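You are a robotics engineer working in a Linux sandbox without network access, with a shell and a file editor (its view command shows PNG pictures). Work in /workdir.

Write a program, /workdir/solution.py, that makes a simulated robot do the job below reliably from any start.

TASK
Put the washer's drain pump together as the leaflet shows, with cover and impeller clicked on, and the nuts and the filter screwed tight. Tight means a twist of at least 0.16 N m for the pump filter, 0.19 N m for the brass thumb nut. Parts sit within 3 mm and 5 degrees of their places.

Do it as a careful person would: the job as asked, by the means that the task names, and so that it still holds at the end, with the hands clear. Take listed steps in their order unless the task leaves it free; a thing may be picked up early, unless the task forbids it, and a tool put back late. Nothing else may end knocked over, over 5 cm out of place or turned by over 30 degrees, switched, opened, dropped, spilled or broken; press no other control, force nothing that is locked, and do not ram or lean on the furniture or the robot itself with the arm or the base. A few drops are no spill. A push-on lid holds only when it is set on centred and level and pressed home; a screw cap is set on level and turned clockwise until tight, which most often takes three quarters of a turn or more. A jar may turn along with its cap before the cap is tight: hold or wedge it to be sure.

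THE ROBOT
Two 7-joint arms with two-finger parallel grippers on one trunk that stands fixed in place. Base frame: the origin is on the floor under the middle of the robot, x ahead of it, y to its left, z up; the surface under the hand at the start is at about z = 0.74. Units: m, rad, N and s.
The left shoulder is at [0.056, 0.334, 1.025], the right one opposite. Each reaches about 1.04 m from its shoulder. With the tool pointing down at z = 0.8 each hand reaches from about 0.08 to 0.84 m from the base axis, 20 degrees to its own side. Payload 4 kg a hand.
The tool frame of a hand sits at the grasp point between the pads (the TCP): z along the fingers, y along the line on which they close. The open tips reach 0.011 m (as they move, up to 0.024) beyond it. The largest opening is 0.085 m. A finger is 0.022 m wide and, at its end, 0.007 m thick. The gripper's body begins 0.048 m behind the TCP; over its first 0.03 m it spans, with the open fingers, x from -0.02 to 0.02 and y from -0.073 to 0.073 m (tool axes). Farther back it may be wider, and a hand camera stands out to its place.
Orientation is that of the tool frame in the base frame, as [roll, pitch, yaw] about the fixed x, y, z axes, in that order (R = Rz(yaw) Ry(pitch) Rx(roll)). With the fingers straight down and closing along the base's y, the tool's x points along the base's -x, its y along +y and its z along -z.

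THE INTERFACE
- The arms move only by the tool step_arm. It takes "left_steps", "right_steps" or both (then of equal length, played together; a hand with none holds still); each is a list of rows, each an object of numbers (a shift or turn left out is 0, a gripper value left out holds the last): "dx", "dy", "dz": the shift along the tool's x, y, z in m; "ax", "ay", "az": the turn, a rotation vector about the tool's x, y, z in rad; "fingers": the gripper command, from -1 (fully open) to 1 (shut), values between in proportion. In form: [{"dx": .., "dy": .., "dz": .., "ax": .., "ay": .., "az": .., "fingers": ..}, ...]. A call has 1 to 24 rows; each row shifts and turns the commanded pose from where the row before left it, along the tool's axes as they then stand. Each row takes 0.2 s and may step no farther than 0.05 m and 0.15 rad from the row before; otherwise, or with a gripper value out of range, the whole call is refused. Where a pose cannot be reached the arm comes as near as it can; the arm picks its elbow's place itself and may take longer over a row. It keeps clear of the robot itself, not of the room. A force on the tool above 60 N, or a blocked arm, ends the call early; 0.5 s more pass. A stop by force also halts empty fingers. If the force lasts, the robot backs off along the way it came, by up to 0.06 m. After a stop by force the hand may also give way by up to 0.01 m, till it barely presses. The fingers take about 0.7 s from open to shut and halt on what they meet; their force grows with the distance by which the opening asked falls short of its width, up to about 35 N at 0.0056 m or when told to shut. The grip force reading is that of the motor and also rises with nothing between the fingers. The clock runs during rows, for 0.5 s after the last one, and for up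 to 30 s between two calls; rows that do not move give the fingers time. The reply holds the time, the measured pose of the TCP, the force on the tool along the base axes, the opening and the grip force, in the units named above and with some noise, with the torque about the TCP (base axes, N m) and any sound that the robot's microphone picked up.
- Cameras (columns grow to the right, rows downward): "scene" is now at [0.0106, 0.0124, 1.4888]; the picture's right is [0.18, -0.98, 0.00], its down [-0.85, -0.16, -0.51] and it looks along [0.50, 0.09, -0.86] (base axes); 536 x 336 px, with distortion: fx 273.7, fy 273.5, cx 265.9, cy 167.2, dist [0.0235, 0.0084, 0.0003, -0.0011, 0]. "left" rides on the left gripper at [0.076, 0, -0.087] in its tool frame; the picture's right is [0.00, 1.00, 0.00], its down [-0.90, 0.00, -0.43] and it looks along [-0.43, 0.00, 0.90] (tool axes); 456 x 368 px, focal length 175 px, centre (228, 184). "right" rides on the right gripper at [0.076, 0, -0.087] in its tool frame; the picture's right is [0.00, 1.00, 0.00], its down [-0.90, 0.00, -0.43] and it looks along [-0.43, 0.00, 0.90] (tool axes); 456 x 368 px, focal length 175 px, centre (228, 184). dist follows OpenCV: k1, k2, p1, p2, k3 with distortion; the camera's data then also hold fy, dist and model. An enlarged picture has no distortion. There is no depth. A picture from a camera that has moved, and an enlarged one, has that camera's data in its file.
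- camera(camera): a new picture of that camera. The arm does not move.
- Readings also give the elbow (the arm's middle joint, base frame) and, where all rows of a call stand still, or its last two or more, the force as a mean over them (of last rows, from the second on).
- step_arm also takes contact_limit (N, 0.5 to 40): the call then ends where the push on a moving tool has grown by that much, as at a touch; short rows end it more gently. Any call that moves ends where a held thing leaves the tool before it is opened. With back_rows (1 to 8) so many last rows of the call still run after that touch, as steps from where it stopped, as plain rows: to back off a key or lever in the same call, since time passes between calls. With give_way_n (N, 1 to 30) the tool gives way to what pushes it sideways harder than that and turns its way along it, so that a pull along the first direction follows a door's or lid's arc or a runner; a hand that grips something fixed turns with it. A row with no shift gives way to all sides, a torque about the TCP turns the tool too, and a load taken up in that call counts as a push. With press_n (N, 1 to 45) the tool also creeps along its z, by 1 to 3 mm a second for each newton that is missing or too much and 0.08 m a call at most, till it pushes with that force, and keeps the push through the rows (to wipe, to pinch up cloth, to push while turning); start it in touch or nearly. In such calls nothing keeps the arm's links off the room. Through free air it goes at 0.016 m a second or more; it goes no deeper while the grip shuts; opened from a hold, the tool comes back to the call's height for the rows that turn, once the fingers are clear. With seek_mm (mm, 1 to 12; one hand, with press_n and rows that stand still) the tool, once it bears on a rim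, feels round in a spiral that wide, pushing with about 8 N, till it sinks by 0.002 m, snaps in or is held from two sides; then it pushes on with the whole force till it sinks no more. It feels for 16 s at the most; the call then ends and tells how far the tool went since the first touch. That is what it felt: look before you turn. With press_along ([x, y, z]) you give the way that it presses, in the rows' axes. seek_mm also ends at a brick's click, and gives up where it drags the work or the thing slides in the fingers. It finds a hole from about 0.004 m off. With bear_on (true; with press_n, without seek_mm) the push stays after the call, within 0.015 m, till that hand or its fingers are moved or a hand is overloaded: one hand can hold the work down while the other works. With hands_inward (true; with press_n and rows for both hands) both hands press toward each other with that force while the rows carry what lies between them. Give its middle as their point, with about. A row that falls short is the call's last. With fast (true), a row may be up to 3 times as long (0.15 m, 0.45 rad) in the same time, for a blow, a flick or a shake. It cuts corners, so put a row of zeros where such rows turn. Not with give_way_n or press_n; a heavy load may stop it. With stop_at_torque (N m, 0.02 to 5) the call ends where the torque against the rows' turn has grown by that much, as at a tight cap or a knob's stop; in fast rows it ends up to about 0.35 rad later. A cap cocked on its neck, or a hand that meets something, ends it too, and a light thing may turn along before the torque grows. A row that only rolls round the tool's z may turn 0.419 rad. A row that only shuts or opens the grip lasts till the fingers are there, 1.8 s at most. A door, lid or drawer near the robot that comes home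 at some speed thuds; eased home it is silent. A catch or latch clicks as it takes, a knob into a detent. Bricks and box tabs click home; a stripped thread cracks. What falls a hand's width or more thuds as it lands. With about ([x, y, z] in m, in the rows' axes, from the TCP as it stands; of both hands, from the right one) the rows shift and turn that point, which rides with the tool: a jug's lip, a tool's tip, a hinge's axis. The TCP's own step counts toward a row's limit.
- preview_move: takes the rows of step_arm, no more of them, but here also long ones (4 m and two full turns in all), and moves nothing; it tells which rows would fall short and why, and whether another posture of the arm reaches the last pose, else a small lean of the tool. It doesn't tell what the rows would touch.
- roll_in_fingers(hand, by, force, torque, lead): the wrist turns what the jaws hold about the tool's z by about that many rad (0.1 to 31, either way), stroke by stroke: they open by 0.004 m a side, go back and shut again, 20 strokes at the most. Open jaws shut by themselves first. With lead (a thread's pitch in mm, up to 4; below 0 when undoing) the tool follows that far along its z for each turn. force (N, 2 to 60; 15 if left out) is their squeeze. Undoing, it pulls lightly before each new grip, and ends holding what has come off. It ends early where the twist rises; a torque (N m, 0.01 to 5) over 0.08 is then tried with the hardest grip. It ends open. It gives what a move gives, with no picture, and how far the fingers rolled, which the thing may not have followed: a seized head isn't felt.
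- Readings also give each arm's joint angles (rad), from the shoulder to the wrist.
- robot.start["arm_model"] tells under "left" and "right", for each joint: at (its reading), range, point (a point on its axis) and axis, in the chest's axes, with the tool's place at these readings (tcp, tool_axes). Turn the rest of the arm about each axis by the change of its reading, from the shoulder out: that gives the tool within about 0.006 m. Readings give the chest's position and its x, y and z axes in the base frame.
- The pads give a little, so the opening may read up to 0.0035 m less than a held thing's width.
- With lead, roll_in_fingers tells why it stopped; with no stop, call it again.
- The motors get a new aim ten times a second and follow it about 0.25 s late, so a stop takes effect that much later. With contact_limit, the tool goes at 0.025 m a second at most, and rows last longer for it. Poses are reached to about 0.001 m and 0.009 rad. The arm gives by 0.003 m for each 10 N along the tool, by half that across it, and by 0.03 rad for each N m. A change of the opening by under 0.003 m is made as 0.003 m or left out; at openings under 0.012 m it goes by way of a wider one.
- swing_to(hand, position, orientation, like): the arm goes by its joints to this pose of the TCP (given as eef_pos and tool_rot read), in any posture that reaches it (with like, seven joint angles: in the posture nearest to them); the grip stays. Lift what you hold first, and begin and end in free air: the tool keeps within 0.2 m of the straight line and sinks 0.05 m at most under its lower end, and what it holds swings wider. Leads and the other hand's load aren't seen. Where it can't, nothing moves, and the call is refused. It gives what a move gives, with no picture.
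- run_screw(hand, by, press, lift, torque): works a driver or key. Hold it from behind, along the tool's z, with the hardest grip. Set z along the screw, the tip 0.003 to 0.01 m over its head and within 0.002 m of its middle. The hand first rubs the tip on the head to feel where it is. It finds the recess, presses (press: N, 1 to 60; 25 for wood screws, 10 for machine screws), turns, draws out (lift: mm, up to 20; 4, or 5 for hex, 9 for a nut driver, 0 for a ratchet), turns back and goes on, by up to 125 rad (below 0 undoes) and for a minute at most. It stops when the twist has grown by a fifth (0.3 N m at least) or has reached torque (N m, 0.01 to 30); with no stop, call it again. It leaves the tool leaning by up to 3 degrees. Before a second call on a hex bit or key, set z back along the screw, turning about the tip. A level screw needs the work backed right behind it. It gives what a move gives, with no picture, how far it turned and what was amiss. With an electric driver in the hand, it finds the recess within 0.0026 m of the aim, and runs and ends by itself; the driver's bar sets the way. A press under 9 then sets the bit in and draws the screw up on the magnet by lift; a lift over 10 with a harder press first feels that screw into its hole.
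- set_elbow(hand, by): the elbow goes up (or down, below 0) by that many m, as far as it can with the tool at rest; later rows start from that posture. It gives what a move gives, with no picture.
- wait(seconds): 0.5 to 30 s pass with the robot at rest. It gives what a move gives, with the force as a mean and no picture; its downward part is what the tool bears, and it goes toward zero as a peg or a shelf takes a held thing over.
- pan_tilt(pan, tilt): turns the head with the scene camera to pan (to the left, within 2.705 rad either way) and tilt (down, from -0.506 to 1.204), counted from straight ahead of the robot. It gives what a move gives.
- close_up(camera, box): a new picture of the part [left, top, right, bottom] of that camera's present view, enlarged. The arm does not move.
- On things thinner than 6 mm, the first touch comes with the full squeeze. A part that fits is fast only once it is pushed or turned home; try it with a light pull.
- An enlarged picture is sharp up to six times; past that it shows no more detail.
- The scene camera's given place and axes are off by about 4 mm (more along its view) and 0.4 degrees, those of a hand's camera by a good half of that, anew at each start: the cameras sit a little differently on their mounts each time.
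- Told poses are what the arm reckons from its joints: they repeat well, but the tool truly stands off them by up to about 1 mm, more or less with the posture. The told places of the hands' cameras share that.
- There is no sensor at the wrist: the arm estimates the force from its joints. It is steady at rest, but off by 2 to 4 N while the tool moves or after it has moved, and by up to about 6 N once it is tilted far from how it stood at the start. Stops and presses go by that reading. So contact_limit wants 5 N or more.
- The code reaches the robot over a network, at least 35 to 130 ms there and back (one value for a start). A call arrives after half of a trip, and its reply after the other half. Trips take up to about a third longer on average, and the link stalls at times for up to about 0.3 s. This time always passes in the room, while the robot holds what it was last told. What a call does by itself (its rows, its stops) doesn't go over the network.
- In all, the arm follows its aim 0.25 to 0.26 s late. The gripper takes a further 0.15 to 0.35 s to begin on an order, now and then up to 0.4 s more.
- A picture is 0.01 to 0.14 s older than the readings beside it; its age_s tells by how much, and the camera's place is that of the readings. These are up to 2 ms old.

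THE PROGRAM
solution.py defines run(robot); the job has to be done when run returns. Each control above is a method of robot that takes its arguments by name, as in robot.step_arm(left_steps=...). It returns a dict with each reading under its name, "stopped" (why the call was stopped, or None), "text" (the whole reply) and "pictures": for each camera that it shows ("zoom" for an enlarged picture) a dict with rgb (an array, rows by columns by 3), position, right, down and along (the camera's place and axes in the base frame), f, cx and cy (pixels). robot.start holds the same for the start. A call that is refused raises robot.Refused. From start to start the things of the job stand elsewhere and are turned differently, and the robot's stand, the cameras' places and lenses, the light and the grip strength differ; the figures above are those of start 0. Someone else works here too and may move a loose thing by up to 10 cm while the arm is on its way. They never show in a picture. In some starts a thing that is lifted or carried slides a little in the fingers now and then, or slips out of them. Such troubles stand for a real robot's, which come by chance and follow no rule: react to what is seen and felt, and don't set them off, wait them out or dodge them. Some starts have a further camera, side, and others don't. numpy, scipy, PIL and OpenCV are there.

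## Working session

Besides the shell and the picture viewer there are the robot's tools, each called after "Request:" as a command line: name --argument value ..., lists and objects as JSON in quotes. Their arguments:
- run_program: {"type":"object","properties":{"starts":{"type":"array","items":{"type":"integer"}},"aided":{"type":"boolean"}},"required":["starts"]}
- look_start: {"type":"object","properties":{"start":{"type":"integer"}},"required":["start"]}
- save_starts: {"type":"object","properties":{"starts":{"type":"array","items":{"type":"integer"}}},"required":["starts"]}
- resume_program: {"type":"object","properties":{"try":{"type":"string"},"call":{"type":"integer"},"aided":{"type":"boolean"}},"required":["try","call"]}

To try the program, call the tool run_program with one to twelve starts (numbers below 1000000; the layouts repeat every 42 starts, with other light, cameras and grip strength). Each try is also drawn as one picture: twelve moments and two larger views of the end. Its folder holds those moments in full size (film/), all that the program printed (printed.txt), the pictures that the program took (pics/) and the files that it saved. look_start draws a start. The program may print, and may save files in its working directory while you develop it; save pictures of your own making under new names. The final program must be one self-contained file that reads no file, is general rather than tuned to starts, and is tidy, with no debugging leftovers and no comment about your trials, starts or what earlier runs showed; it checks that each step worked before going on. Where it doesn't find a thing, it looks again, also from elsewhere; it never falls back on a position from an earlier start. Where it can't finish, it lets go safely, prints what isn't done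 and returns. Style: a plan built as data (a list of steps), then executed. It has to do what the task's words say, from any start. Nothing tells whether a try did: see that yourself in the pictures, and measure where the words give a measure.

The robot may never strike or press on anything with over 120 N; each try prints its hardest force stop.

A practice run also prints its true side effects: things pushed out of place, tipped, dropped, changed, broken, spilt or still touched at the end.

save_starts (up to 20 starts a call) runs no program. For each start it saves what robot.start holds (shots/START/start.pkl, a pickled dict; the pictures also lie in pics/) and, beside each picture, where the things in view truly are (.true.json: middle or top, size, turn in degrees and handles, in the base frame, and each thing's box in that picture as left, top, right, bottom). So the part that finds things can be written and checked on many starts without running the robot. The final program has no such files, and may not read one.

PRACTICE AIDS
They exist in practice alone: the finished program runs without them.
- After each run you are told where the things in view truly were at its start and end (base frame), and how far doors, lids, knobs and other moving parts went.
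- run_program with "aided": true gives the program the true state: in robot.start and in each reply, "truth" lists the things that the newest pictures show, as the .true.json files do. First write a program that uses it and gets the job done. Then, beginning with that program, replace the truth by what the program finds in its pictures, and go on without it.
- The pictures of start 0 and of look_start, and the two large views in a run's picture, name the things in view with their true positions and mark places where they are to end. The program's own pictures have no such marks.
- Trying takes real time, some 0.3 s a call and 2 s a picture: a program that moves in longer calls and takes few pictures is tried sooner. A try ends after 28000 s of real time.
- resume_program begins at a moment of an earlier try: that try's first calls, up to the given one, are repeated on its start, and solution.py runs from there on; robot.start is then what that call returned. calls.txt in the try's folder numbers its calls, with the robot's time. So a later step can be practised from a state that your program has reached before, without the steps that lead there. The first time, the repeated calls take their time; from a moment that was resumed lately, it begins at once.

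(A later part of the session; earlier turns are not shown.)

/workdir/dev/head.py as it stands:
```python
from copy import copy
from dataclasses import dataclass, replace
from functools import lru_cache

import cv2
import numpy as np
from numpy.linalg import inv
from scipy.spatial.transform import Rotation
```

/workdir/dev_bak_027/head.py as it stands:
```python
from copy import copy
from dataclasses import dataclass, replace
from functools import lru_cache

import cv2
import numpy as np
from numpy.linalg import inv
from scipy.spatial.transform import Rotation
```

```bash
cd /workdir; ls; ls dev; wc -l dev/*.py; cat dev/build.sh
```

```text
__pycache__
dev
dev_bak_026
dev_bak_027
pics
runs
shots
solution.py
start0
_state.py
bench.py
build.sh
debug.py
e1.py
e2.py
e3.py
e4.py
e5.py
e6.py
ed.py
explib.py
hand.py
head.py
job.py
meas.py
mont.py
off.py
res.sh
shapes.py
sight.py
vis.py
x1.py
x2.py
x3.py
x4.py
x5.py
     1 dev/_state.py
   157 dev/bench.py
   110 dev/debug.py
    13 dev/e1.py
    26 dev/e2.py
    31 dev/e3.py
    35 dev/e4.py
    24 dev/e5.py
    16 dev/e6.py
     7 dev/ed.py
    59 dev/explib.py
   189 dev/hand.py
     9 dev/head.py
   494 dev/job.py
   115 dev/meas.py
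    13 dev/mont.py
    38 dev/off.py
   133 dev/shapes.py
   129 dev/sight.py
   307 dev/vis.py
    20 dev/x1.py
    19 dev/x2.py
    34 dev/x3.py
    31 dev/x4.py
    26 dev/x5.py
  2036 total
#!/bin/bash
# build.sh [extra dev files...]  (none: the final program)
cd /workdir/dev
{ cat head.py; for m in vis shapes sight hand bench job; do cat $m.py; printf '\n\n'; done; for f in "$@"; do cat $f; printf '\n\n'; done; } | cat -s | python3 -c "
import sys,re
s=sys.stdin.read().rstrip()+'\n'
s=re.sub(r'\n\n(?=(?:@|def |class ))',r'\n\n\n',s)
print(s,end='')" > ../solution.py
python3 -m py_compile ../solution.py && wc -l ../solution.py
```

```bash
cd /workdir/dev; cat head.py vis.py shapes.py
```

```text
from copy import copy
from dataclasses import dataclass, replace
from functools import lru_cache

import cv2
import numpy as np
from numpy.linalg import inv
from scipy.spatial.transform import Rotation

X, Y, Z = np.eye(3)


def unit(v):
    v = np.asarray(v, float)
    return v / np.maximum(np.linalg.norm(v, axis=-1, keepdims=True), 1e-12)


def frame(position=(0, 0, 0), turn=(0, 0, 0)):
    """A 4 x 4 pose from a position and a rotation vector or matrix."""
    pose = np.eye(4)
    turn = np.asarray(turn, float)
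    pose[:3, :3] = turn if turn.ndim == 2 else Rotation.from_rotvec(turn).as_matrix()
    pose[:3, 3] = position
    return pose


def carry(pose, points):
    return np.asarray(points, float) @ pose[:3, :3].T + pose[:3, 3]


def rotvec(pose):
    return Rotation.from_matrix(pose[:3, :3]).as_rotvec()


def yaw(pose):
    return np.arctan2(pose[1, 0], pose[0, 0])


def tilt(pose):
    """How far a thing is from standing upright."""
    return np.arccos(np.clip(pose[2, 2], -1, 1))


def slant(pose):
    """How far the tool is from pointing down."""
    return np.pi - tilt(pose)


def slab(start, way, low, high):
    way = np.where(np.abs(way) < 1e-9, 1e-9, way)
    a, b = (low - start) / way, (high - start) / way
    return np.minimum(a, b), np.maximum(a, b)


class Box:
    def __init__(self, x, y, z, bevel=0.0, at=None):
        self.low, self.high = np.array([x, y, z], float).T
        self.bevel, self.at = bevel, np.eye(4) if at is None else at

    def edges(self, eye, pitch):
        """Points of the edges, each with its tangent and the normals of its two faces."""
        low, high = self.low + self.bevel, self.high - self.bevel
        for i in range(3):
            j, k = (i + 1) % 3, (i + 2) % 3
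            count = max(1, int((high[i] - low[i]) / pitch + 0.31))
            for sj in (-1, 1):
                for sk in (-1, 1):
                    points = np.zeros((count, 3))
                    points[:, i] = low[i] + (np.arange(count) + 0.5) / count * (high[i] - low[i])
                    points[:, j] = high[j] if sj > 0 else low[j]
                    points[:, k] = high[k] if sk > 0 else low[k]
                    yield points, np.eye(3)[i], sj * np.eye(3)[j], sk * np.eye(3)[k]

    def depth(self, start, way):
        """The share of each way that runs inside the solid."""
        rind = 0.15 + 0.35 * self.bevel
        near, far = slab(start, way, self.low + rind, self.high - rind)
        return np.minimum(far.min(1), 1) - np.maximum(near.max(1), 0)

    def distance(self, points):
        out = np.maximum(self.low - points, points - self.high)
        return np.linalg.norm(np.maximum(out, 0), axis=1) + np.minimum(out.max(1), 0)


class Tube:
    def __init__(self, radius, z, bevel=0.0, bore=0.0, at=None):
        self.radius, self.z, self.bore = radius, z, bore
        self.bevel, self.at = bevel, np.eye(4) if at is None else at

    def edges(self, eye, pitch):
        low, high = self.z[0] + self.bevel, self.z[1] - self.bevel
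        for radius, side in ((self.radius - self.bevel, 1), (self.bore + self.bevel, -1))[:2 if self.bore else 1]:
            count = max(16, int(2 * np.pi * radius / pitch + 0.31))
            angle = np.arange(count) * 2 * np.pi / count
            out = np.column_stack([np.cos(angle), np.sin(angle), 0 * angle])
            for height, face in ((low, -Z), (high, Z)):
                yield radius * out + height * Z, np.cross(Z, out), side * out, face
        count = max(1, int((high - low) / pitch + 0.31))
        heights = low + (np.arange(count) + 0.5) / count * (high - low)
        spread = np.arccos(min(1.0, self.radius / max(np.hypot(*eye[:2]), 1e-6)))
        for side in (-1, 1):
            angle = np.arctan2(eye[1], eye[0]) + side * spread
            out = np.array([np.cos(angle), np.sin(angle), 0])
            across = np.cross(Z, out) * 0.01
            yield (self.radius - self.bevel) * out + heights[:, None] * Z, Z, out + across, out - across

    def depth(self, start, way):
        rind = 0.15 + 0.35 * self.bevel
        a = np.maximum((way[:, :2] ** 2).sum(1), 1e-12)
        middle = -(start[:, :2] * way[:, :2]).sum(1) / a
        miss = (start[:, :2] ** 2).sum(1) - a * middle ** 2
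        near, far = np.clip(slab(start[:, 2], way[:, 2], self.z[0] + rind, self.z[1] - rind), 0, 1)

        def within(radius):
            half = np.sqrt(np.maximum(radius ** 2 - miss, 0) / a)
            return np.maximum(np.minimum(far, middle + half) - np.maximum(near, middle - half), 0)
        return within(self.radius - rind) - (within(self.bore + rind) if self.bore else 0)

    def distance(self, points):
        radius = np.hypot(points[:, 0], points[:, 1])
        out = np.column_stack([np.maximum(radius - self.radius, self.bore - radius if self.bore else -np.inf),
                               np.maximum(self.z[0] - points[:, 2], points[:, 2] - self.z[1])])
        return np.linalg.norm(np.maximum(out, 0), axis=1) + np.minimum(out.max(1), 0)


def shifted(solid, pose):
    twin = copy(solid)
    twin.at = pose @ solid.at
    return twin


@lru_cache(maxsize=400)
def skin(solids):
    """Points along all edges of the solids."""
    eyes = [1000 * way for way in (X, Y, -X, -Y)]
    return np.concatenate([carry(solid.at, edge[0]) for solid in solids
                           for eye in eyes[:4 if isinstance(solid, Tube) else 1] for edge in solid.edges(eye, 5.0)])


def outline(solids, eye, pitch):
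    """Edge points seen from eye, their tangents, and their kinds: 0 turned away, 1 crease, 2 contour."""
    found = []
    for solid in solids:
        local = carry(inv(solid.at), eye)
        rows = [np.broadcast_arrays(*edge) for edge in solid.edges(local, pitch)]
        points, tangents, one, two = (np.concatenate(column) for column in zip(*rows))
        sight = unit(local - points - solid.bevel * unit(one + two))
        a, b = (one * sight).sum(1, keepdims=True), (two * sight).sum(1, keepdims=True)
        contour = a * b < 0
        points = points + solid.bevel * unit(np.where(contour, np.abs(b) * one + np.abs(a) * two, one + two))
        found.append((carry(solid.at, points), tangents @ solid.at[:3, :3].T,
                      np.where(contour, 2, a > 0).ravel()))
    return [np.concatenate(column) for column in zip(*found)]


def hidden(points, eye, bodies):
    """Which points are covered by the bodies, given as (solids, pose)."""
    covered = np.zeros(len(points), bool)
    way = eye - points
    for solids, pose in bodies:
        for solid in solids:
            back = inv(pose @ solid.at)
            covered |= solid.depth(carry(back, points), way @ back[:3, :3].T) > 1e-4
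    return covered


class View:
    """A picture with the pose of its camera."""

    def __init__(self, picture, correction=np.eye(4), covers=()):
        self.covers = covers
        axes = np.column_stack([picture[name] for name in ("right", "down", "along")])
        self.told = frame(1000 * np.asarray(picture["position"]), Rotation.from_matrix(axes).as_matrix())
        self.pose = self.told @ correction
        self.f, self.centre = picture["f"], np.array([picture["cx"], picture["cy"]]) - 0.5
        self.rgb = np.asarray(picture["rgb"], np.float32)
        self.size = np.array(self.rgb.shape[1::-1])
        self.soft = cv2.GaussianBlur(16 * np.sqrt(self.rgb + 6), (0, 0), 0.8)

    @property
    def eye(self):
        return self.pose[:3, 3]

    def project(self, points):
        local = (np.asarray(points) - self.eye) @ self.pose[:3, :3]
        return self.f * local[..., :2] / np.maximum(local[..., 2:], 1) + self.centre

    def on_level(self, pixels, height):
        """Where the rays through the pixels meet a level plane."""
        flat = (np.asarray(pixels, float) - self.centre) / self.f
        way = np.concatenate([flat, np.ones_like(flat[..., :1])], -1) @ self.pose[:3, :3].T
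        return self.eye + way * (height - self.eye[2]) / np.minimum(way[..., 2:], -1e-3)

    def shows(self, pixels, margin=3):
        return ((pixels > margin) & (pixels < self.size - 1 - margin)).all(-1)

    def sample(self, image, pixels):
        pixels = pixels.astype(np.float32)
        return cv2.remap(image, pixels[..., 0], pixels[..., 1], cv2.INTER_LINEAR, borderMode=cv2.BORDER_REPLICATE)

    def normals(self, points, tangents):
        along = unit(self.project(points + 0.1 * tangents) - self.project(points))
        return np.column_stack([-along[:, 1], along[:, 0]])

    def steps(self, pixels, normals, reach):
        """The colour steps within reach along each normal: their offsets and strengths (0 to 1)."""
        offsets = np.arange(-reach - 2, reach + 3)
        along = np.column_stack([normals[:, 1], -normals[:, 0]])
        lines = pixels[:, None] + offsets[:, None] * normals[:, None]
        colour = sum(self.sample(self.soft, lines + shift * along[:, None]) for shift in (-1.5, 0, 1.5)) / 3
        slope = np.linalg.norm(colour[:, 2:] - colour[:, :-2], axis=2) / 2
        before, here, after = slope[:, :-2], slope[:, 1:-1], slope[:, 2:]
        peak = (here > before) & (here >= after) & self.shows(lines[:, 2:-2], 1)
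        where = offsets[2:-2] + np.where(peak, (after - before) / np.maximum(4 * here - 2 * before - 2 * after, 1e-6), 0)
        return where, peak * here ** 2 / (here ** 2 + 6.0 ** 2)

    def grain(self, blur):
        """How strongly, and in which direction, edges run at each pixel (doubled angle, two channels)."""
        gx, gy = (cv2.Sobel(self.soft, cv2.CV_32F, 1 - i, i, scale=0.125) for i in (0, 1))
        xx, xy, yy = (gx * gx).sum(2), (gx * gy).sum(2), (gy * gy).sum(2)
        field = np.dstack([xx - yy, 2 * xy]) / (xx + yy + 6.0 ** 2)[..., None]
        return cv2.GaussianBlur(field, (0, 0), blur) * max(1.0, 0.7 * blur)

    def scale_at(self, point):
        """Pixels to the millimetre at a point."""
        return self.f / max((point - self.eye) @ self.pose[:3, 2], 1.0)


class Wire:
    """Straight edges, given by their ends, that cover nothing."""
    bevel, at = 0.0, np.eye(4)

    def __init__(self, *lines):
        self.lines = np.array(lines, float)

    def edges(self, eye, pitch):
        for start, end in self.lines:
            count = max(2, int(np.linalg.norm(end - start) / pitch + 0.31))
            yield start + (np.arange(count)[:, None] + 0.5) / count * (end - start), unit(end - start), Z, -Z

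    def depth(self, start, way):
        return np.zeros(len(start))

    def distance(self, points):
        return np.full(len(points), np.inf)


def seen_edges(solids, pose, view, others, pitch):
    """The edge points that the view should show, their tangents and their weights."""
    points, tangents, kinds = outline(solids, carry(inv(pose), view.eye), pitch)
    points = carry(pose, points)
    keep = (kinds > 0) & view.shows(view.project(points))
    keep[keep] = ~hidden(points[keep], view.eye, [(solids, pose), *view.covers, *others])
    return points[keep], tangents[keep] @ pose[:3, :3].T, np.where(kinds[keep] == 2, 1.0, 0.3)


def search(solids, poses, shifts, view, step, others=(), count=4):
    """Of all poses, each moved by all shifts, a few unlike ones that lie best on the picture's edges."""
    field = view.grain(max(0.6, 0.6 * step * view.scale_at(poses[0][:3, 3])))
    scores = np.full((len(poses), len(shifts)), -np.inf)
    for pose, row in zip(poses, scores):
        points, tangents, weights = seen_edges(solids, pose, view, others, max(1.5, step))
        if len(points) < 10:
            continue
        nx, ny = view.normals(points, tangents).T
        wanted = np.column_stack([nx * nx - ny * ny, 2 * nx * ny]) * weights[:, None] / weights.sum()
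        row[:] = (view.sample(field, view.project(points + shifts[:, None])) * wanted).sum((1, 2))
    found, least = [], 0.5 * scores.max()
    while not found or len(found) < count and scores.max() > least:
        pose, shift = (items[index] for items, index in zip((poses, shifts), divmod(scores.argmax(), len(shifts))))
        found.append(frame(shift) @ pose)
        alike = (np.array(poses)[:, :3, :3] * pose[:3, :3]).sum((1, 2)) > 1 + 2 * np.cos(0.5)
        scores[np.ix_(alike, np.linalg.norm(shifts - shift, axis=1) < 4.5 * step)] = -np.inf
    return found


def fit(solids, pose, views, pivot, slack, others=(), reach=2.0):
    """Pull a model onto the edges of the views, starting within about reach of them.

    slack tells how far it may shift along and turn about the axes of pivot.
    Returns the pose and the share of the model's edges that the pictures show.
    """
    change, stiffness = np.zeros(6), np.diag(1 / np.square(slack))
    now, share = pose, 0.0
    for width in reach * np.array([1, 0.7, 0.5, 0.35, 0.25, 0.15, 0.1, 0, 0]):
        normal, pull, met, total = stiffness.copy(), -stiffness @ change, 0.0, 1e-9
        for view in views:
            scale = view.scale_at(now[:3, 3])
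            points, tangents, weights = seen_edges(solids, now, view, others, max(0.8, 4 / scale))
            if len(points) < 10:
                continue
            pixels, normals = view.project(points), view.normals(points, tangents)
            sigma = max(width * scale, 0.2 * scale, 0.8)
            offsets, strength = view.steps(pixels, normals, int(3 * sigma) + 1)
            belief = strength * np.exp(-0.5 * (offsets / sigma) ** 2)
            sure = belief.sum(1)
            error = (belief * offsets).sum(1) / np.maximum(sure, 1e-9)
            motions = [np.broadcast_to(axis, points.shape) for axis in pivot[:3, :3].T]
            motions += [np.cross(axis, points - pivot[:3, 3]) for axis in pivot[:3, :3].T]
            slopes = np.column_stack([((view.project(points + 1e-4 * motion) - pixels) * normals).sum(1) / 1e-4
                                      for motion in motions])
            trust = weights * sure / (sure + 0.15) * 12 / weights.sum() / max(0.12 * scale, 0.3) ** 2
            normal += slopes.T @ (slopes * trust[:, None])
            pull += slopes.T @ (error * trust)
            met += (weights * np.minimum(2 * belief.max(1), 1)).sum()
            total += weights.sum()
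        change += np.linalg.solve(normal, pull)
        now, share = pivot @ frame(change[:3], change[3:]) @ inv(pivot) @ pose, met / total
    return now, share


def best_fit(starts, fitter):
    """The best of the fits from several starting poses, the first if none is clearly better."""
    fits = [fitter(pose) for pose in starts]
    best = max(fits, key=lambda found: found[1])
    return best if best[1] > fits[0][1] + 0.03 else fits[0]
TABLE = 740.0
STUD_Y = 67.0
COIL_X = -55.9
WIDEST = 85.0                       # the opening of the fingers
SAG = 0.55                          # how far a press leaves the arm's aim past the tool, for each newton
WRIST = 310.0                       # from the TCP back to the wrist
SHORTEST, LONGEST = 300.0, 722.0    # from the shoulder to the wrist
MOST_ROLL = np.radians(135)         # of the hand, either way from pointing its camera outward


def both_sides(make):
    return [solid for side in (1, -1) for solid in make(side)]


def span(side, near, far):
    return sorted((side * near, side * far))


@dataclass(frozen=True)
class Hold:
    """A way to grip a thing across its axis."""
    width: float
    height: float       # of the middle of the hold
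    past: float         # how far the finger tips reach past that
    turns: tuple = ()   # about z, at which the fingers may close, if not at any
    aside: float = 0.0  # how far from the axis it is


@dataclass(frozen=True, eq=False)
class Kind:
    """What a thing looks like. Its origin is the middle of its underside, its axes are the pump's."""
    name: str
    solids: list
    folds: int      # how often it looks the same in a full turn; 0 if it is round
    tint: tuple     # log brightness, log red to green, log blue to green, against the table
    spread: tuple   # how far these vary
    patch: tuple    # inner and outer radius and height of the patch that has this tint
    radius: float
    holds: tuple = ()   # the first is for fitting it, all are for setting it upright
    rests: tuple = (np.eye(4),)
    clarity: float = 1.0    # how well its edges show


# The pump body: x points away from the coil, y along the studs, z through the well.
BOARD = Box((-84.6, 44.6), (-79.4, 79.4), (0, 17.6), 0.7)
LEDGES = (0, 18, 45, 62)    # the heights at which something can come to rest there
BODY = Kind("pump body", [
    BOARD,
    Box((-73.9, -37.4), (-27, 27), (17.6, 25.7), 0.5),
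    Box((-69.6, -42.2), (-20.8, 20.8), (24, 43.7), 1.5),
    Tube(20, (17.6, 54), bore=11.4),
    Tube(33.8, (53.9, 59.7), 0.4, bore=17.5),
    Tube(22.3, (59, 63.6), 0.4, bore=17.5),
] + both_sides(lambda side: [
    Box((-33.8, 17.9), span(side, 19.1, 33), (17.6, 45.7), 0.2),
    Box((-10.5, 10.5), span(side, 30, 77.4), (54, 59.7), 1.0),
    Tube(8.6, (17.6, 55), at=frame((0, side * STUD_Y, 0))),
    Tube(8.8, (59, 68.2), 0.4, at=frame((0, side * STUD_Y, 0))),
    Tube(2.7, (67.5, 89.3), 0.7, at=frame((0, side * STUD_Y, 0))),
]), 1, (-0.3, 0.28, -0.16), (0.6, 0.09, 0.09), (35, 85, 18), 95)

COVER = Kind("coil cover", [Box((-17.25, 17.25), (-24.25, 24.25), (0, 21.9), 0.5)],
             2, (-0.5, -0.4, 0.68), (0.7, 0.25, 0.25), (0, 18, 15), 30,
             (Hold(49, 14, 8, (0, 180)), Hold(49, 11, 8, (0, 180)), Hold(35, 11, 8, (90, 270))))

ROTOR = Kind("magnet rotor", [Tube(9.9, (0, 23.7), 0.6), Tube(2.95, (23, 54), 0.6)],
             0, (-1.1, 0.07, 0.14), (0.4, 0.12, 0.12), (0, 9, 14), 14, (Hold(6, 48, 7), Hold(20, 13, 7)))

GUIDE = Kind("shaft guide", [Tube(15.95, (0, 5.55), 0.4, bore=3.4), Tube(8.4, (4.4, 15.8), 0.4, bore=3.4)],
             0, (0.12, 0.1, 0.14), (0.2, 0.07, 0.07), (0, 15, 6), 17,
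             (Hold(17, 13, 2.5), Hold(17, 11, 7), Hold(32, 3, 7)), clarity=0.75)

IMPELLER = Kind("impeller", [Tube(7.5, (0, 16.1), 0.3), Box((-18.8, 18.8), (-1.45, 1.45), (0, 14.8), 0.3),
                             Box((-1.45, 1.45), (-18.8, 18.8), (0, 14.8), 0.3)],
                4, (-1.1, 1.25, 0.1), (0.7, 0.35, 0.18), (0, 10, 11), 19,
                (Hold(27, 9, 6, (45, 135, 225, 315)),))

RING = Kind("seal ring", [Tube(28.8, (0, 8), 0.3, bore=23.2)],
            0, (-0.6, 0.8, -0.38), (0.6, 0.3, 0.22), (23, 29, 6), 30, (Hold(8, 6, 2.7, aside=24.8),))

HOUSING = Kind("pump housing", [
    Tube(27.9, (0, 71.1), 0.5, bore=22.9),
    Tube(10.5, (26, 45.6), 0.5, at=frame((0, -7.5, 19.9), -np.pi / 2 * Y)),
    Tube(16.9, (23.5, 45.7), 0.5, at=frame((0, 0, 40.4), np.pi / 2 * Y)),
] + both_sides(lambda side: [
    Box((-10.8, 10.8), span(side, 24, 77.9), (0, 5), 0.3),
    Tube(3.15, (4.95, 5.05), at=frame((0, side * STUD_Y, 0))),
]), 1, (-0.3, 0.07, 0.15), (0.7, 0.07, 0.08), (0, 34, 36), 60,
    (Hold(56, 65, 6.5), Hold(56, 62, 13), Hold(56, 45, 13), Hold(56, 20, 13)))

NUT = Kind("brass thumb nut", [Tube(12, (3.8, 13.5), 0.3, bore=3.8), Tube(9.1, (0, 5), 0.3)],
           0, (-0.4, 0.36, -0.9), (0.8, 0.22, 0.35), (0, 11, 11), 13, (Hold(24.6, 9, 6),))

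# The filter lies on the rims of its cage and its cap, with its grip at any angle.
FILTER = Kind("pump filter", [Tube(19.65, (0, 35.8), 0.3), Tube(21.95, (34.6, 47.3), 0.5),
                              Tube(28.7, (46, 51.8), 0.7), Box((-24.6, 24.6), (-5.9, 5.9), (50, 69.6), 1.5)],
              2, (-0.7, -0.7, 0.13), (0.8, 0.3, 0.12), (0, 24, 26), 42, (Hold(57.8, 49.2, 10),),
              rests=tuple(frame((-35, 0, 19.4), np.radians(79) * Y) @ frame(turn=roll * Z)
                    for roll in np.radians(range(0, 180, 30))))

# The edges of the open finger pads, in the tool frame.
PADS = both_sides(lambda side: [Wire(
    [(-10.1, side * 42.55, -16), (-10.1, side * 42.55, 5)], [(-5, side * 42.55, 11), (7, side * 42.55, 11)],
    [(11.9, side * 44, -25), (11.9, side * 44, 4)], [(11.9, side * 49.1, -25), (11.9, side * 49.1, 4)],
    [(10.8, side * 43.5, 9), (10.8, side * 48, 9)])])


def tip_reach(gap):
    """How far the finger tips stand beyond the TCP."""
    return np.sqrt(57.5 ** 2 - (gap / 2 - 5.6) ** 2) - 33.2


@lru_cache(maxsize=None)
def gripper(gap):
    """The hand in its tool frame."""
    half, tip = gap / 2, tip_reach(gap)
    swing = np.arcsin((half - 5.6) / 57.5) - np.arcsin(37 / 57.5)
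    knuckle = (30.6, -83.5) + 31.7 * np.array([np.cos(swing + 0.12), -np.sin(swing + 0.12)])

    def bar(side, start, end, width):
        way = np.subtract(end, start) * (side, 1)
        at = frame((0, side * start[0], start[1]), np.arctan2(way[1], way[0]) * X)
        return Box((-width / 2, width / 2), (-3, np.linalg.norm(way) + 3), (-6, 6), at=at)
    return both_sides(lambda side: [
        Box((-7, 7), span(side, half, half + 7.5), (tip - 5, tip)),
        Box((-11, 11), span(side, half, half + 7.5), (tip - 37.5, tip - 2)),
        bar(side, (half + 7, tip - 22), (half + 25.5, tip - 51), 22),
        bar(side, (half + 25.5, tip - 51), knuckle, 22),
        bar(side, (13.2, -77.5), (half + 7.5, tip - 44.5), 39),
    ]) + [Box((-20, 20), (-38, 38), (-90, -62)), Box((-60, 38), (-43, 43), (-130, -74)), Tube(47, (-330, -120))]


CAMERA = Box((38, 100), (-28, 28), (-130, -70))
```

```bash
cd /workdir/dev; cat sight.py hand.py
```

```text
CELL = 2.0
GRID = np.stack(np.meshgrid(np.arange(240, 880, CELL), np.arange(-640, 640, CELL), indexing="ij"), -1)


def silhouette(view, bodies):
    """The pixels that the bodies cover."""
    mask = np.zeros(view.rgb.shape[:2], np.uint8)
    for solids, pose in bodies:
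        for solid in solids:
            points = carry(pose, skin((solid,)))
            points = points[(points - view.eye) @ view.pose[:3, 2] > 10]
            if len(points) > 2:
                cv2.fillConvexPoly(mask, cv2.convexHull(view.project(points).round().astype(np.int32)), 1)
    return cv2.dilate(mask, np.ones((3, 3))) > 0


def tints(view):
    """Each pixel's brightness and colour against those of the table around it, and how like the table it is."""
    red, green, blue = np.log(cv2.GaussianBlur(view.rgb, (0, 0), 0.7) + 8).transpose(2, 0, 1)
    tint = np.dstack([green, red - green, blue - green])
    table = (red < green) & (blue < green - 0.02) & (green > np.median(green) - 0.7)
    if table.mean() < 0.05:
        return tint * 0, np.zeros(green.shape, np.float32)
    relative = tint - np.median(tint[table], axis=0)
    for _ in range(2):
        weight = (np.abs(relative) < (0.4, 0.06, 0.07)).all(2).astype(np.float32)[..., None] + 1e-4
        known = np.where(weight > 0.5, tint, tint - relative)
        relative = tint - cv2.blur(known * weight, (91, 91)) / cv2.blur(weight, (91, 91))[..., None]
    return relative, np.exp(-0.5 * ((relative[..., 1:] / 0.06) ** 2).sum(2)).astype(np.float32)


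def ring_mean(image, known, inner, outer):
    """The mean of the known values in a ring around each cell of the grid; what is unknown weighs little."""
    steps = np.arange(-int(outer / CELL), int(outer / CELL) + 1) * CELL
    distance = np.hypot(*np.meshgrid(steps, steps))
    kernel = ((distance >= inner) & (distance <= outer)).astype(np.float32)
    kernel /= kernel.sum()
    return cv2.filter2D(image * known, -1, kernel) / np.maximum(cv2.filter2D(known, -1, kernel), 0.6)


def likely_spots(kind, view, bodies, crowded=0.0):
    """Where the colours of a view suggest such a thing: (score, point), the best first.

    crowded tells how much a place counts that is on or next to something else.
    """
    relative, bare = tints(view)
    likeness = np.exp(-0.5 * (((relative - kind.tint) / kind.spread) ** 2).sum(2)).astype(np.float32) * (1 - bare)
    inner, outer, height = kind.patch
    pixels = view.project(np.dstack([GRID, np.full(GRID.shape[:2], TABLE + height)]))
    likeness *= np.where(silhouette(view, bodies), crowded, 1).astype(np.float32)
    free = (~silhouette(view, view.covers if crowded else [*view.covers, *bodies])).astype(np.float32)
    known = view.sample(free, pixels) * view.shows(pixels, 1).astype(np.float32)
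    score = ring_mean(view.sample(likeness, pixels), known, inner, outer)
    score *= np.maximum(ring_mean(view.sample(bare, pixels), known, kind.radius + 5, 1.2 * kind.radius + 14), crowded)
    spots = []
    while len(spots) < 3 and score.max() > 0.08:
        best = GRID.reshape(-1, 2)[score.argmax()]
        spots.append((score.max(), np.array([*best, TABLE])))
        score[np.linalg.norm(GRID - best, axis=2) < 2 * outer] = 0
    return spots


def level_shifts(reach, step):
    steps = np.arange(-int(reach / step), int(reach / step) + 1) * step
    return np.array([(x, y, 0) for x in steps for y in steps if np.hypot(x, y) <= reach])


def turns(folds, step):
    """The turns about z that make a thing look different, about step apart."""
    if not folds:
        return [np.eye(4)]
    return [frame(turn=angle * Z) for angle in np.linspace(0, 2 * np.pi / folds, int(2 * np.pi / folds / step), False)]


def fit_level(kind, pose, view, bodies, reach=2.0):
    """Fit a thing that stands on something level."""
    slack = [10, 10, 0.5, 0.002, 0.002, 0.2 if kind.folds or tilt(pose) > 0.3 else 1e-4]
    pose, share = fit(kind.solids, pose, [view], frame(pose[:3, 3]), slack, bodies, reach)
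    if len(kind.rests) > 1:
        rolls = search(kind.solids, [pose @ turn for turn in turns(kind.folds, 0.1)], np.zeros((1, 3)), view, 1.0, bodies)
        pose, share = fit(kind.solids, rolls[0], [view], frame(pose[:3, 3]), slack, bodies, 1.0)
    return pose, share


def recognise(kind, spot, view, bodies):
    """The pose of a thing that rests near a spot, and the share of its edges that the view shows."""
    step = 1 + kind.radius / 30
    upright = len(kind.rests) == 1
    poses = [frame(spot) @ turn @ rest for turn in turns(kind.folds if upright else 1, 3 * step / kind.radius)
             for rest in kind.rests]
    starts = search(kind.solids, poses, level_shifts(10 + 0.45 * kind.radius, step), view, step, bodies)
    return best_fit(starts, lambda pose: fit_level(kind, pose, view, bodies, 1.5 * step))


def resting(kind, turn, spot):
    """The pose of a thing that is so turned, with its middle over the spot and its lowest point level with it."""
    lowest = carry(turn, skin(tuple(kind.solids)))[:, 2].min()
    return frame(np.subtract(spot, (*carry(turn, kind.patch[2] * Z)[:2], lowest))) @ turn


def recognise_fallen(kind, spots, views, bodies):
    """The pose of a thing that lies any way up near one of the spots, and the share of its edges that the views show."""
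    size = np.linalg.norm(skin(tuple(kind.solids)) - kind.patch[2] * Z, axis=1).max()
    step = 0.08 * size
    tumbles = [frame(turn=way * Z) @ frame(turn=slope * Y) @ turn for slope in np.linspace(0, np.pi, 13)
               for way in np.linspace(0, 2 * np.pi, max(1, round(24 * np.sin(slope))), False)
               for turn in turns(kind.folds, 0.26)]
    shifts = level_shifts(20 + 0.3 * size, step)
    starts = [pose for spot in spots for pose in search(
        kind.solids, [resting(kind, turn, spot) for turn in tumbles], shifts, views[0], step, bodies, 12)]

    def refine(pose):
        for reach in (2 * step, 1.5):
            pivot = frame(carry(pose, kind.patch[2] * Z))
            pose, share = fit(kind.solids, pose, views, pivot, [size / 3] * 3 + [0.3] * 3, bodies, reach)
        return pose, share

    def evidence(found):
        return (found[1] - 0.5 * kind.clarity) * sum(seen_edges(kind.solids, found[0], view, bodies, 1.0)[2].sum()
                                                     for view in views)
    return max(map(refine, starts), key=evidence)


def in_sight(kind, pose, view, bodies):
    """The share of a thing's outline that is neither covered nor outside the picture."""
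    points, _, kinds = outline(kind.solids, carry(inv(pose), view.eye), 3.0)
    points = carry(pose, points[kinds > 0])
    points = points[~hidden(points, view.eye, [(kind.solids, pose)])]
    return np.mean(view.shows(view.project(points)) & ~hidden(points, view.eye, [*view.covers, *bodies]))
ROW = ("dx", "dy", "dz", "ax", "ay", "az")


class Trouble(Exception):
    """A move or a check went wrong."""


def wrap(angle, period=2 * np.pi):
    return (angle + period / 2) % period - period / 2


def attitude(heading, lean=(0, 0, 0)):
    """The tool pointing down with its camera toward heading, then leant by a rotation vector."""
    return frame(turn=lean) @ frame(turn=heading * Z) @ frame(turn=np.pi * X)


def raised(pose, height):
    return frame(height * Z) @ pose


def rows_through(poses):
    """The rows of step_arm that lead from the first pose through the others."""
    changes = [inv(before) @ after for before, after in zip(poses, poses[1:])]
    return [dict(zip(ROW, map(float, [*change[:3, 3] / 1000, *rotvec(change)])))
            for change in changes]


class Hand:
    """One arm with its gripper and its camera."""

    def __init__(self, robot, side):
        self.robot, self.side = robot, side
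        start = robot.start
        self.read(start)
        self.aim, self.snapped = self.pose, False
        self.shoulder = 1000 * np.add(start["chest position"], start["arm_model"][side]["point"][1])
        first = View(start["pictures"][side])
        self.mount, self.correction = inv(self.pose) @ first.told, np.eye(4)
        self.f, self.size, self.calibrated = first.f, first.size, False

    def read(self, reply):
        position, angles, force, torque, gap = (np.array(reply[f"{self.side}_{name}"]) for name in (
            "eef_pos", "tool_rot", "contact_force", "torque", "finger_gap"))
        self.pose = frame(1000 * position, Rotation.from_euler("xyz", angles).as_matrix())
        self.force, self.torque, self.gap = force, torque, 1000 * float(gap)
        return reply

    def step(self, rows, **options):
        """Play rows. Returns the reply of the last call, which tells why it stopped, if it did."""
        for first in range(0, len(rows), 24):
            try:
                reply = self.read(self.robot.step_arm(**{self.side + "_steps": rows[first:first + 24]}, **options))
            except self.robot.Refused as refusal:
                raise Trouble(f"a move was refused: {refusal}")
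            self.snapped |= "snap" in reply["text"]
            short = reply["stopped"] or "out of reach" in reply["text"]
            if short:
                break
        if "press_n" in options and "seek_mm" not in options:
            self.aim = raised(self.pose, -SAG * options["press_n"])
        elif short:
            self.aim = self.pose
        else:
            for row in rows:
                change = [row.get(name, 0) for name in ROW]
                self.aim = self.aim @ frame(1000 * np.array(change[:3]), change[3:])
        return reply

    def follow(self, stops, stride, **options):
        """Move the aim of the arm along straight lines through the poses."""
        poses = [self.aim]
        for stop in stops:
            poses += self.path(poses[-1], stop, stride)
        return self.step(rows_through(poses), **options)

    def angles(self, pose):
        """The heading and lean of a pose, and the way from the shoulder to the wrist."""
        axis = np.cross(-Z, pose[:3, 2])
        lean = unit(axis) * np.arctan2(np.linalg.norm(axis), -pose[2, 2])
        camera = (frame(turn=-lean) @ pose)[:3, 0]
        arm = carry(pose, -WRIST * Z) - self.shoulder
        outward = np.arctan2(arm[1], arm[0])
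        return outward + wrap(np.arctan2(camera[1], camera[0]) - outward), lean, arm

    def strain(self, pose):
        """How near a pose is to the limits of the arm's length and the wrist's roll: 1 at the limit."""
        heading, _, arm = self.angles(pose)
        length = np.linalg.norm(arm)
        return max(abs(heading - np.arctan2(arm[1], arm[0])) / MOST_ROLL, 1 + (length - LONGEST) / 150,
                   1 + (SHORTEST - length) / 150)

    def path(self, start, end, stride=45.0, turn=0.14):
        """Poses along a straight line, rolling the way that keeps the wrist within its range."""
        (heading, lean, _), (last_heading, last_lean, _) = self.angles(start), self.angles(end)
        way = end[:3, 3] - start[:3, 3]
        angle = abs(last_heading - heading) + np.linalg.norm(last_lean - lean)
        count = int(max(np.linalg.norm(way) / stride, angle / turn)) + 1
        return [frame(start[:3, 3] + share * way) @ attitude(heading + share * (last_heading - heading),
                                                             lean + share * (last_lean - lean))
                for share in np.arange(1, count + 1) / count]

    def can_pass(self, *stops):
        """Whether the arm can follow straight lines through the poses."""
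        poses = [self.pose]
        for stop in stops:
            poses += self.path(poses[-1], stop, 400, 1.2)
        try:
            return "every row is in reach" in self.robot.preview_move(**{self.side + "_steps": rows_through(poses)})["text"]
        except self.robot.Refused:
            return False

    def go(self, *stops, stride=45.0):
        stopped = self.follow(stops, stride)["stopped"]
        if stopped:
            raise Trouble(f"the {self.side} hand was stopped: {stopped}")
        miss = inv(stops[-1]) @ self.pose
        if np.linalg.norm(miss[:3, 3]) > 30 or np.linalg.norm(rotvec(miss)) > 0.15:
            raise Trouble(f"the {self.side} hand did not get where it was to go")
        miss = inv(self.aim) @ self.pose
        trust = 0.4 if np.linalg.norm(miss[:3, 3]) < 1.5 else 1.0
        self.aim = self.aim @ frame(trust * miss[:3, 3], trust * rotvec(miss))

    def settle(self, goal):
        """Go to a pose and work off what the joints miss it by."""
        for _ in range(3):
            self.go(goal, stride=15)
            if np.abs(goal[:3, 3] - self.pose[:3, 3]).max() < 0.7:
                break

    def feel(self, goal, force, stride=4.0):
        """Go toward a pose until something pushes back. Returns how far above the pose that was."""
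        stopped = self.follow([goal], stride, contact_limit=force)["stopped"]
        return self.pose[2, 3] - goal[2, 3] if stopped else 0.0

    def press(self, force, **options):
        """Bear straight down with a force."""
        self.step([{}] * 5, press_n=force, press_along=[float(-share) for share in self.pose[2, :3]], **options)

    def lift(self, height):
        """Go straight up from where the tool is, even if its aim lies deeper."""
        goal = raised(self.pose, height)
        self.go(goal)
        if np.linalg.norm((goal - self.pose)[:3, 3]) > 2:
            self.go(goal)

    def open(self, gap):
        self.step([{"fingers": float(np.clip(1 - 2 * gap / WIDEST, -1, 1))}])

    def holds(self, width):
        return abs(self.gap - width) < 4

    def swing(self, goal):
        """Go to a pose by the joints, into the posture that the arm works in."""
        angles = Rotation.from_matrix(goal[:3, :3]).as_euler("xyz")
        try:
            self.read(self.robot.swing_to(hand=self.side, position=list(goal[:3, 3] / 1000), orientation=list(angles),
                                          like=[0, 0.4, 0, 1.6, 0, 1.2, 0]))
        except self.robot.Refused as refusal:
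            raise Trouble(f"a swing was refused: {refusal}")
        self.aim = self.pose

    def zoom(self, middle, share):
        """A picture of that share of the camera's view, as nearly around a pixel as the view allows."""
        half = self.size / 2 * share
        middle = np.clip(middle, half, self.size - half)
        box = [int(round(edge)) for edge in (*(middle - half), *(middle + half))]
        picture = self.robot.close_up(camera=self.side, box=box)["pictures"]["zoom"]
        return View(picture, self.correction, [(gripper(round(self.gap)), self.pose)])

    def look(self, points):
        """A picture that is enlarged to show just the points."""
        local = carry(inv(self.pose @ self.mount @ self.correction), points)
        pixels = np.clip(self.f * local[:, :2] / np.maximum(local[:, 2:], 1) + self.size / 2, 0, self.size)
        low, high = pixels.min(0), pixels.max(0)
        return self.zoom((low + high) / 2, np.clip(((high - low + 16) / self.size).max(), 1 / 6, 1))

    def overviews(self):
        """Two pictures of what lies ahead of the fingers, whose black would upset the exposure."""
        return [self.zoom((column, 0), 0.57) for column in (0, self.size[0])]

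    def calibrate(self):
        """Find where the camera really sits from how it sees the open pads."""
        view = self.look(carry(self.pose, [(x, y, z) for x in (-14, 16) for y in (-53, 53) for z in (-20, 16)]))
        view.covers = ()
        shifts = np.concatenate([level_shifts(8, 0.7) + depth * Z for depth in np.arange(-9, 10, 1.5)])
        pose = search(PADS, [self.pose], shifts @ view.pose[:3, :3].T, view, 0.8)[0]
        pose, share = fit(PADS, pose, [view], view.pose, [3, 3, 4, 0.001, 0.001, 0.004], reach=1.0)
        if share > 0.8:
            self.correction, self.calibrated = inv(view.told) @ self.pose @ inv(pose) @ view.pose, True
```

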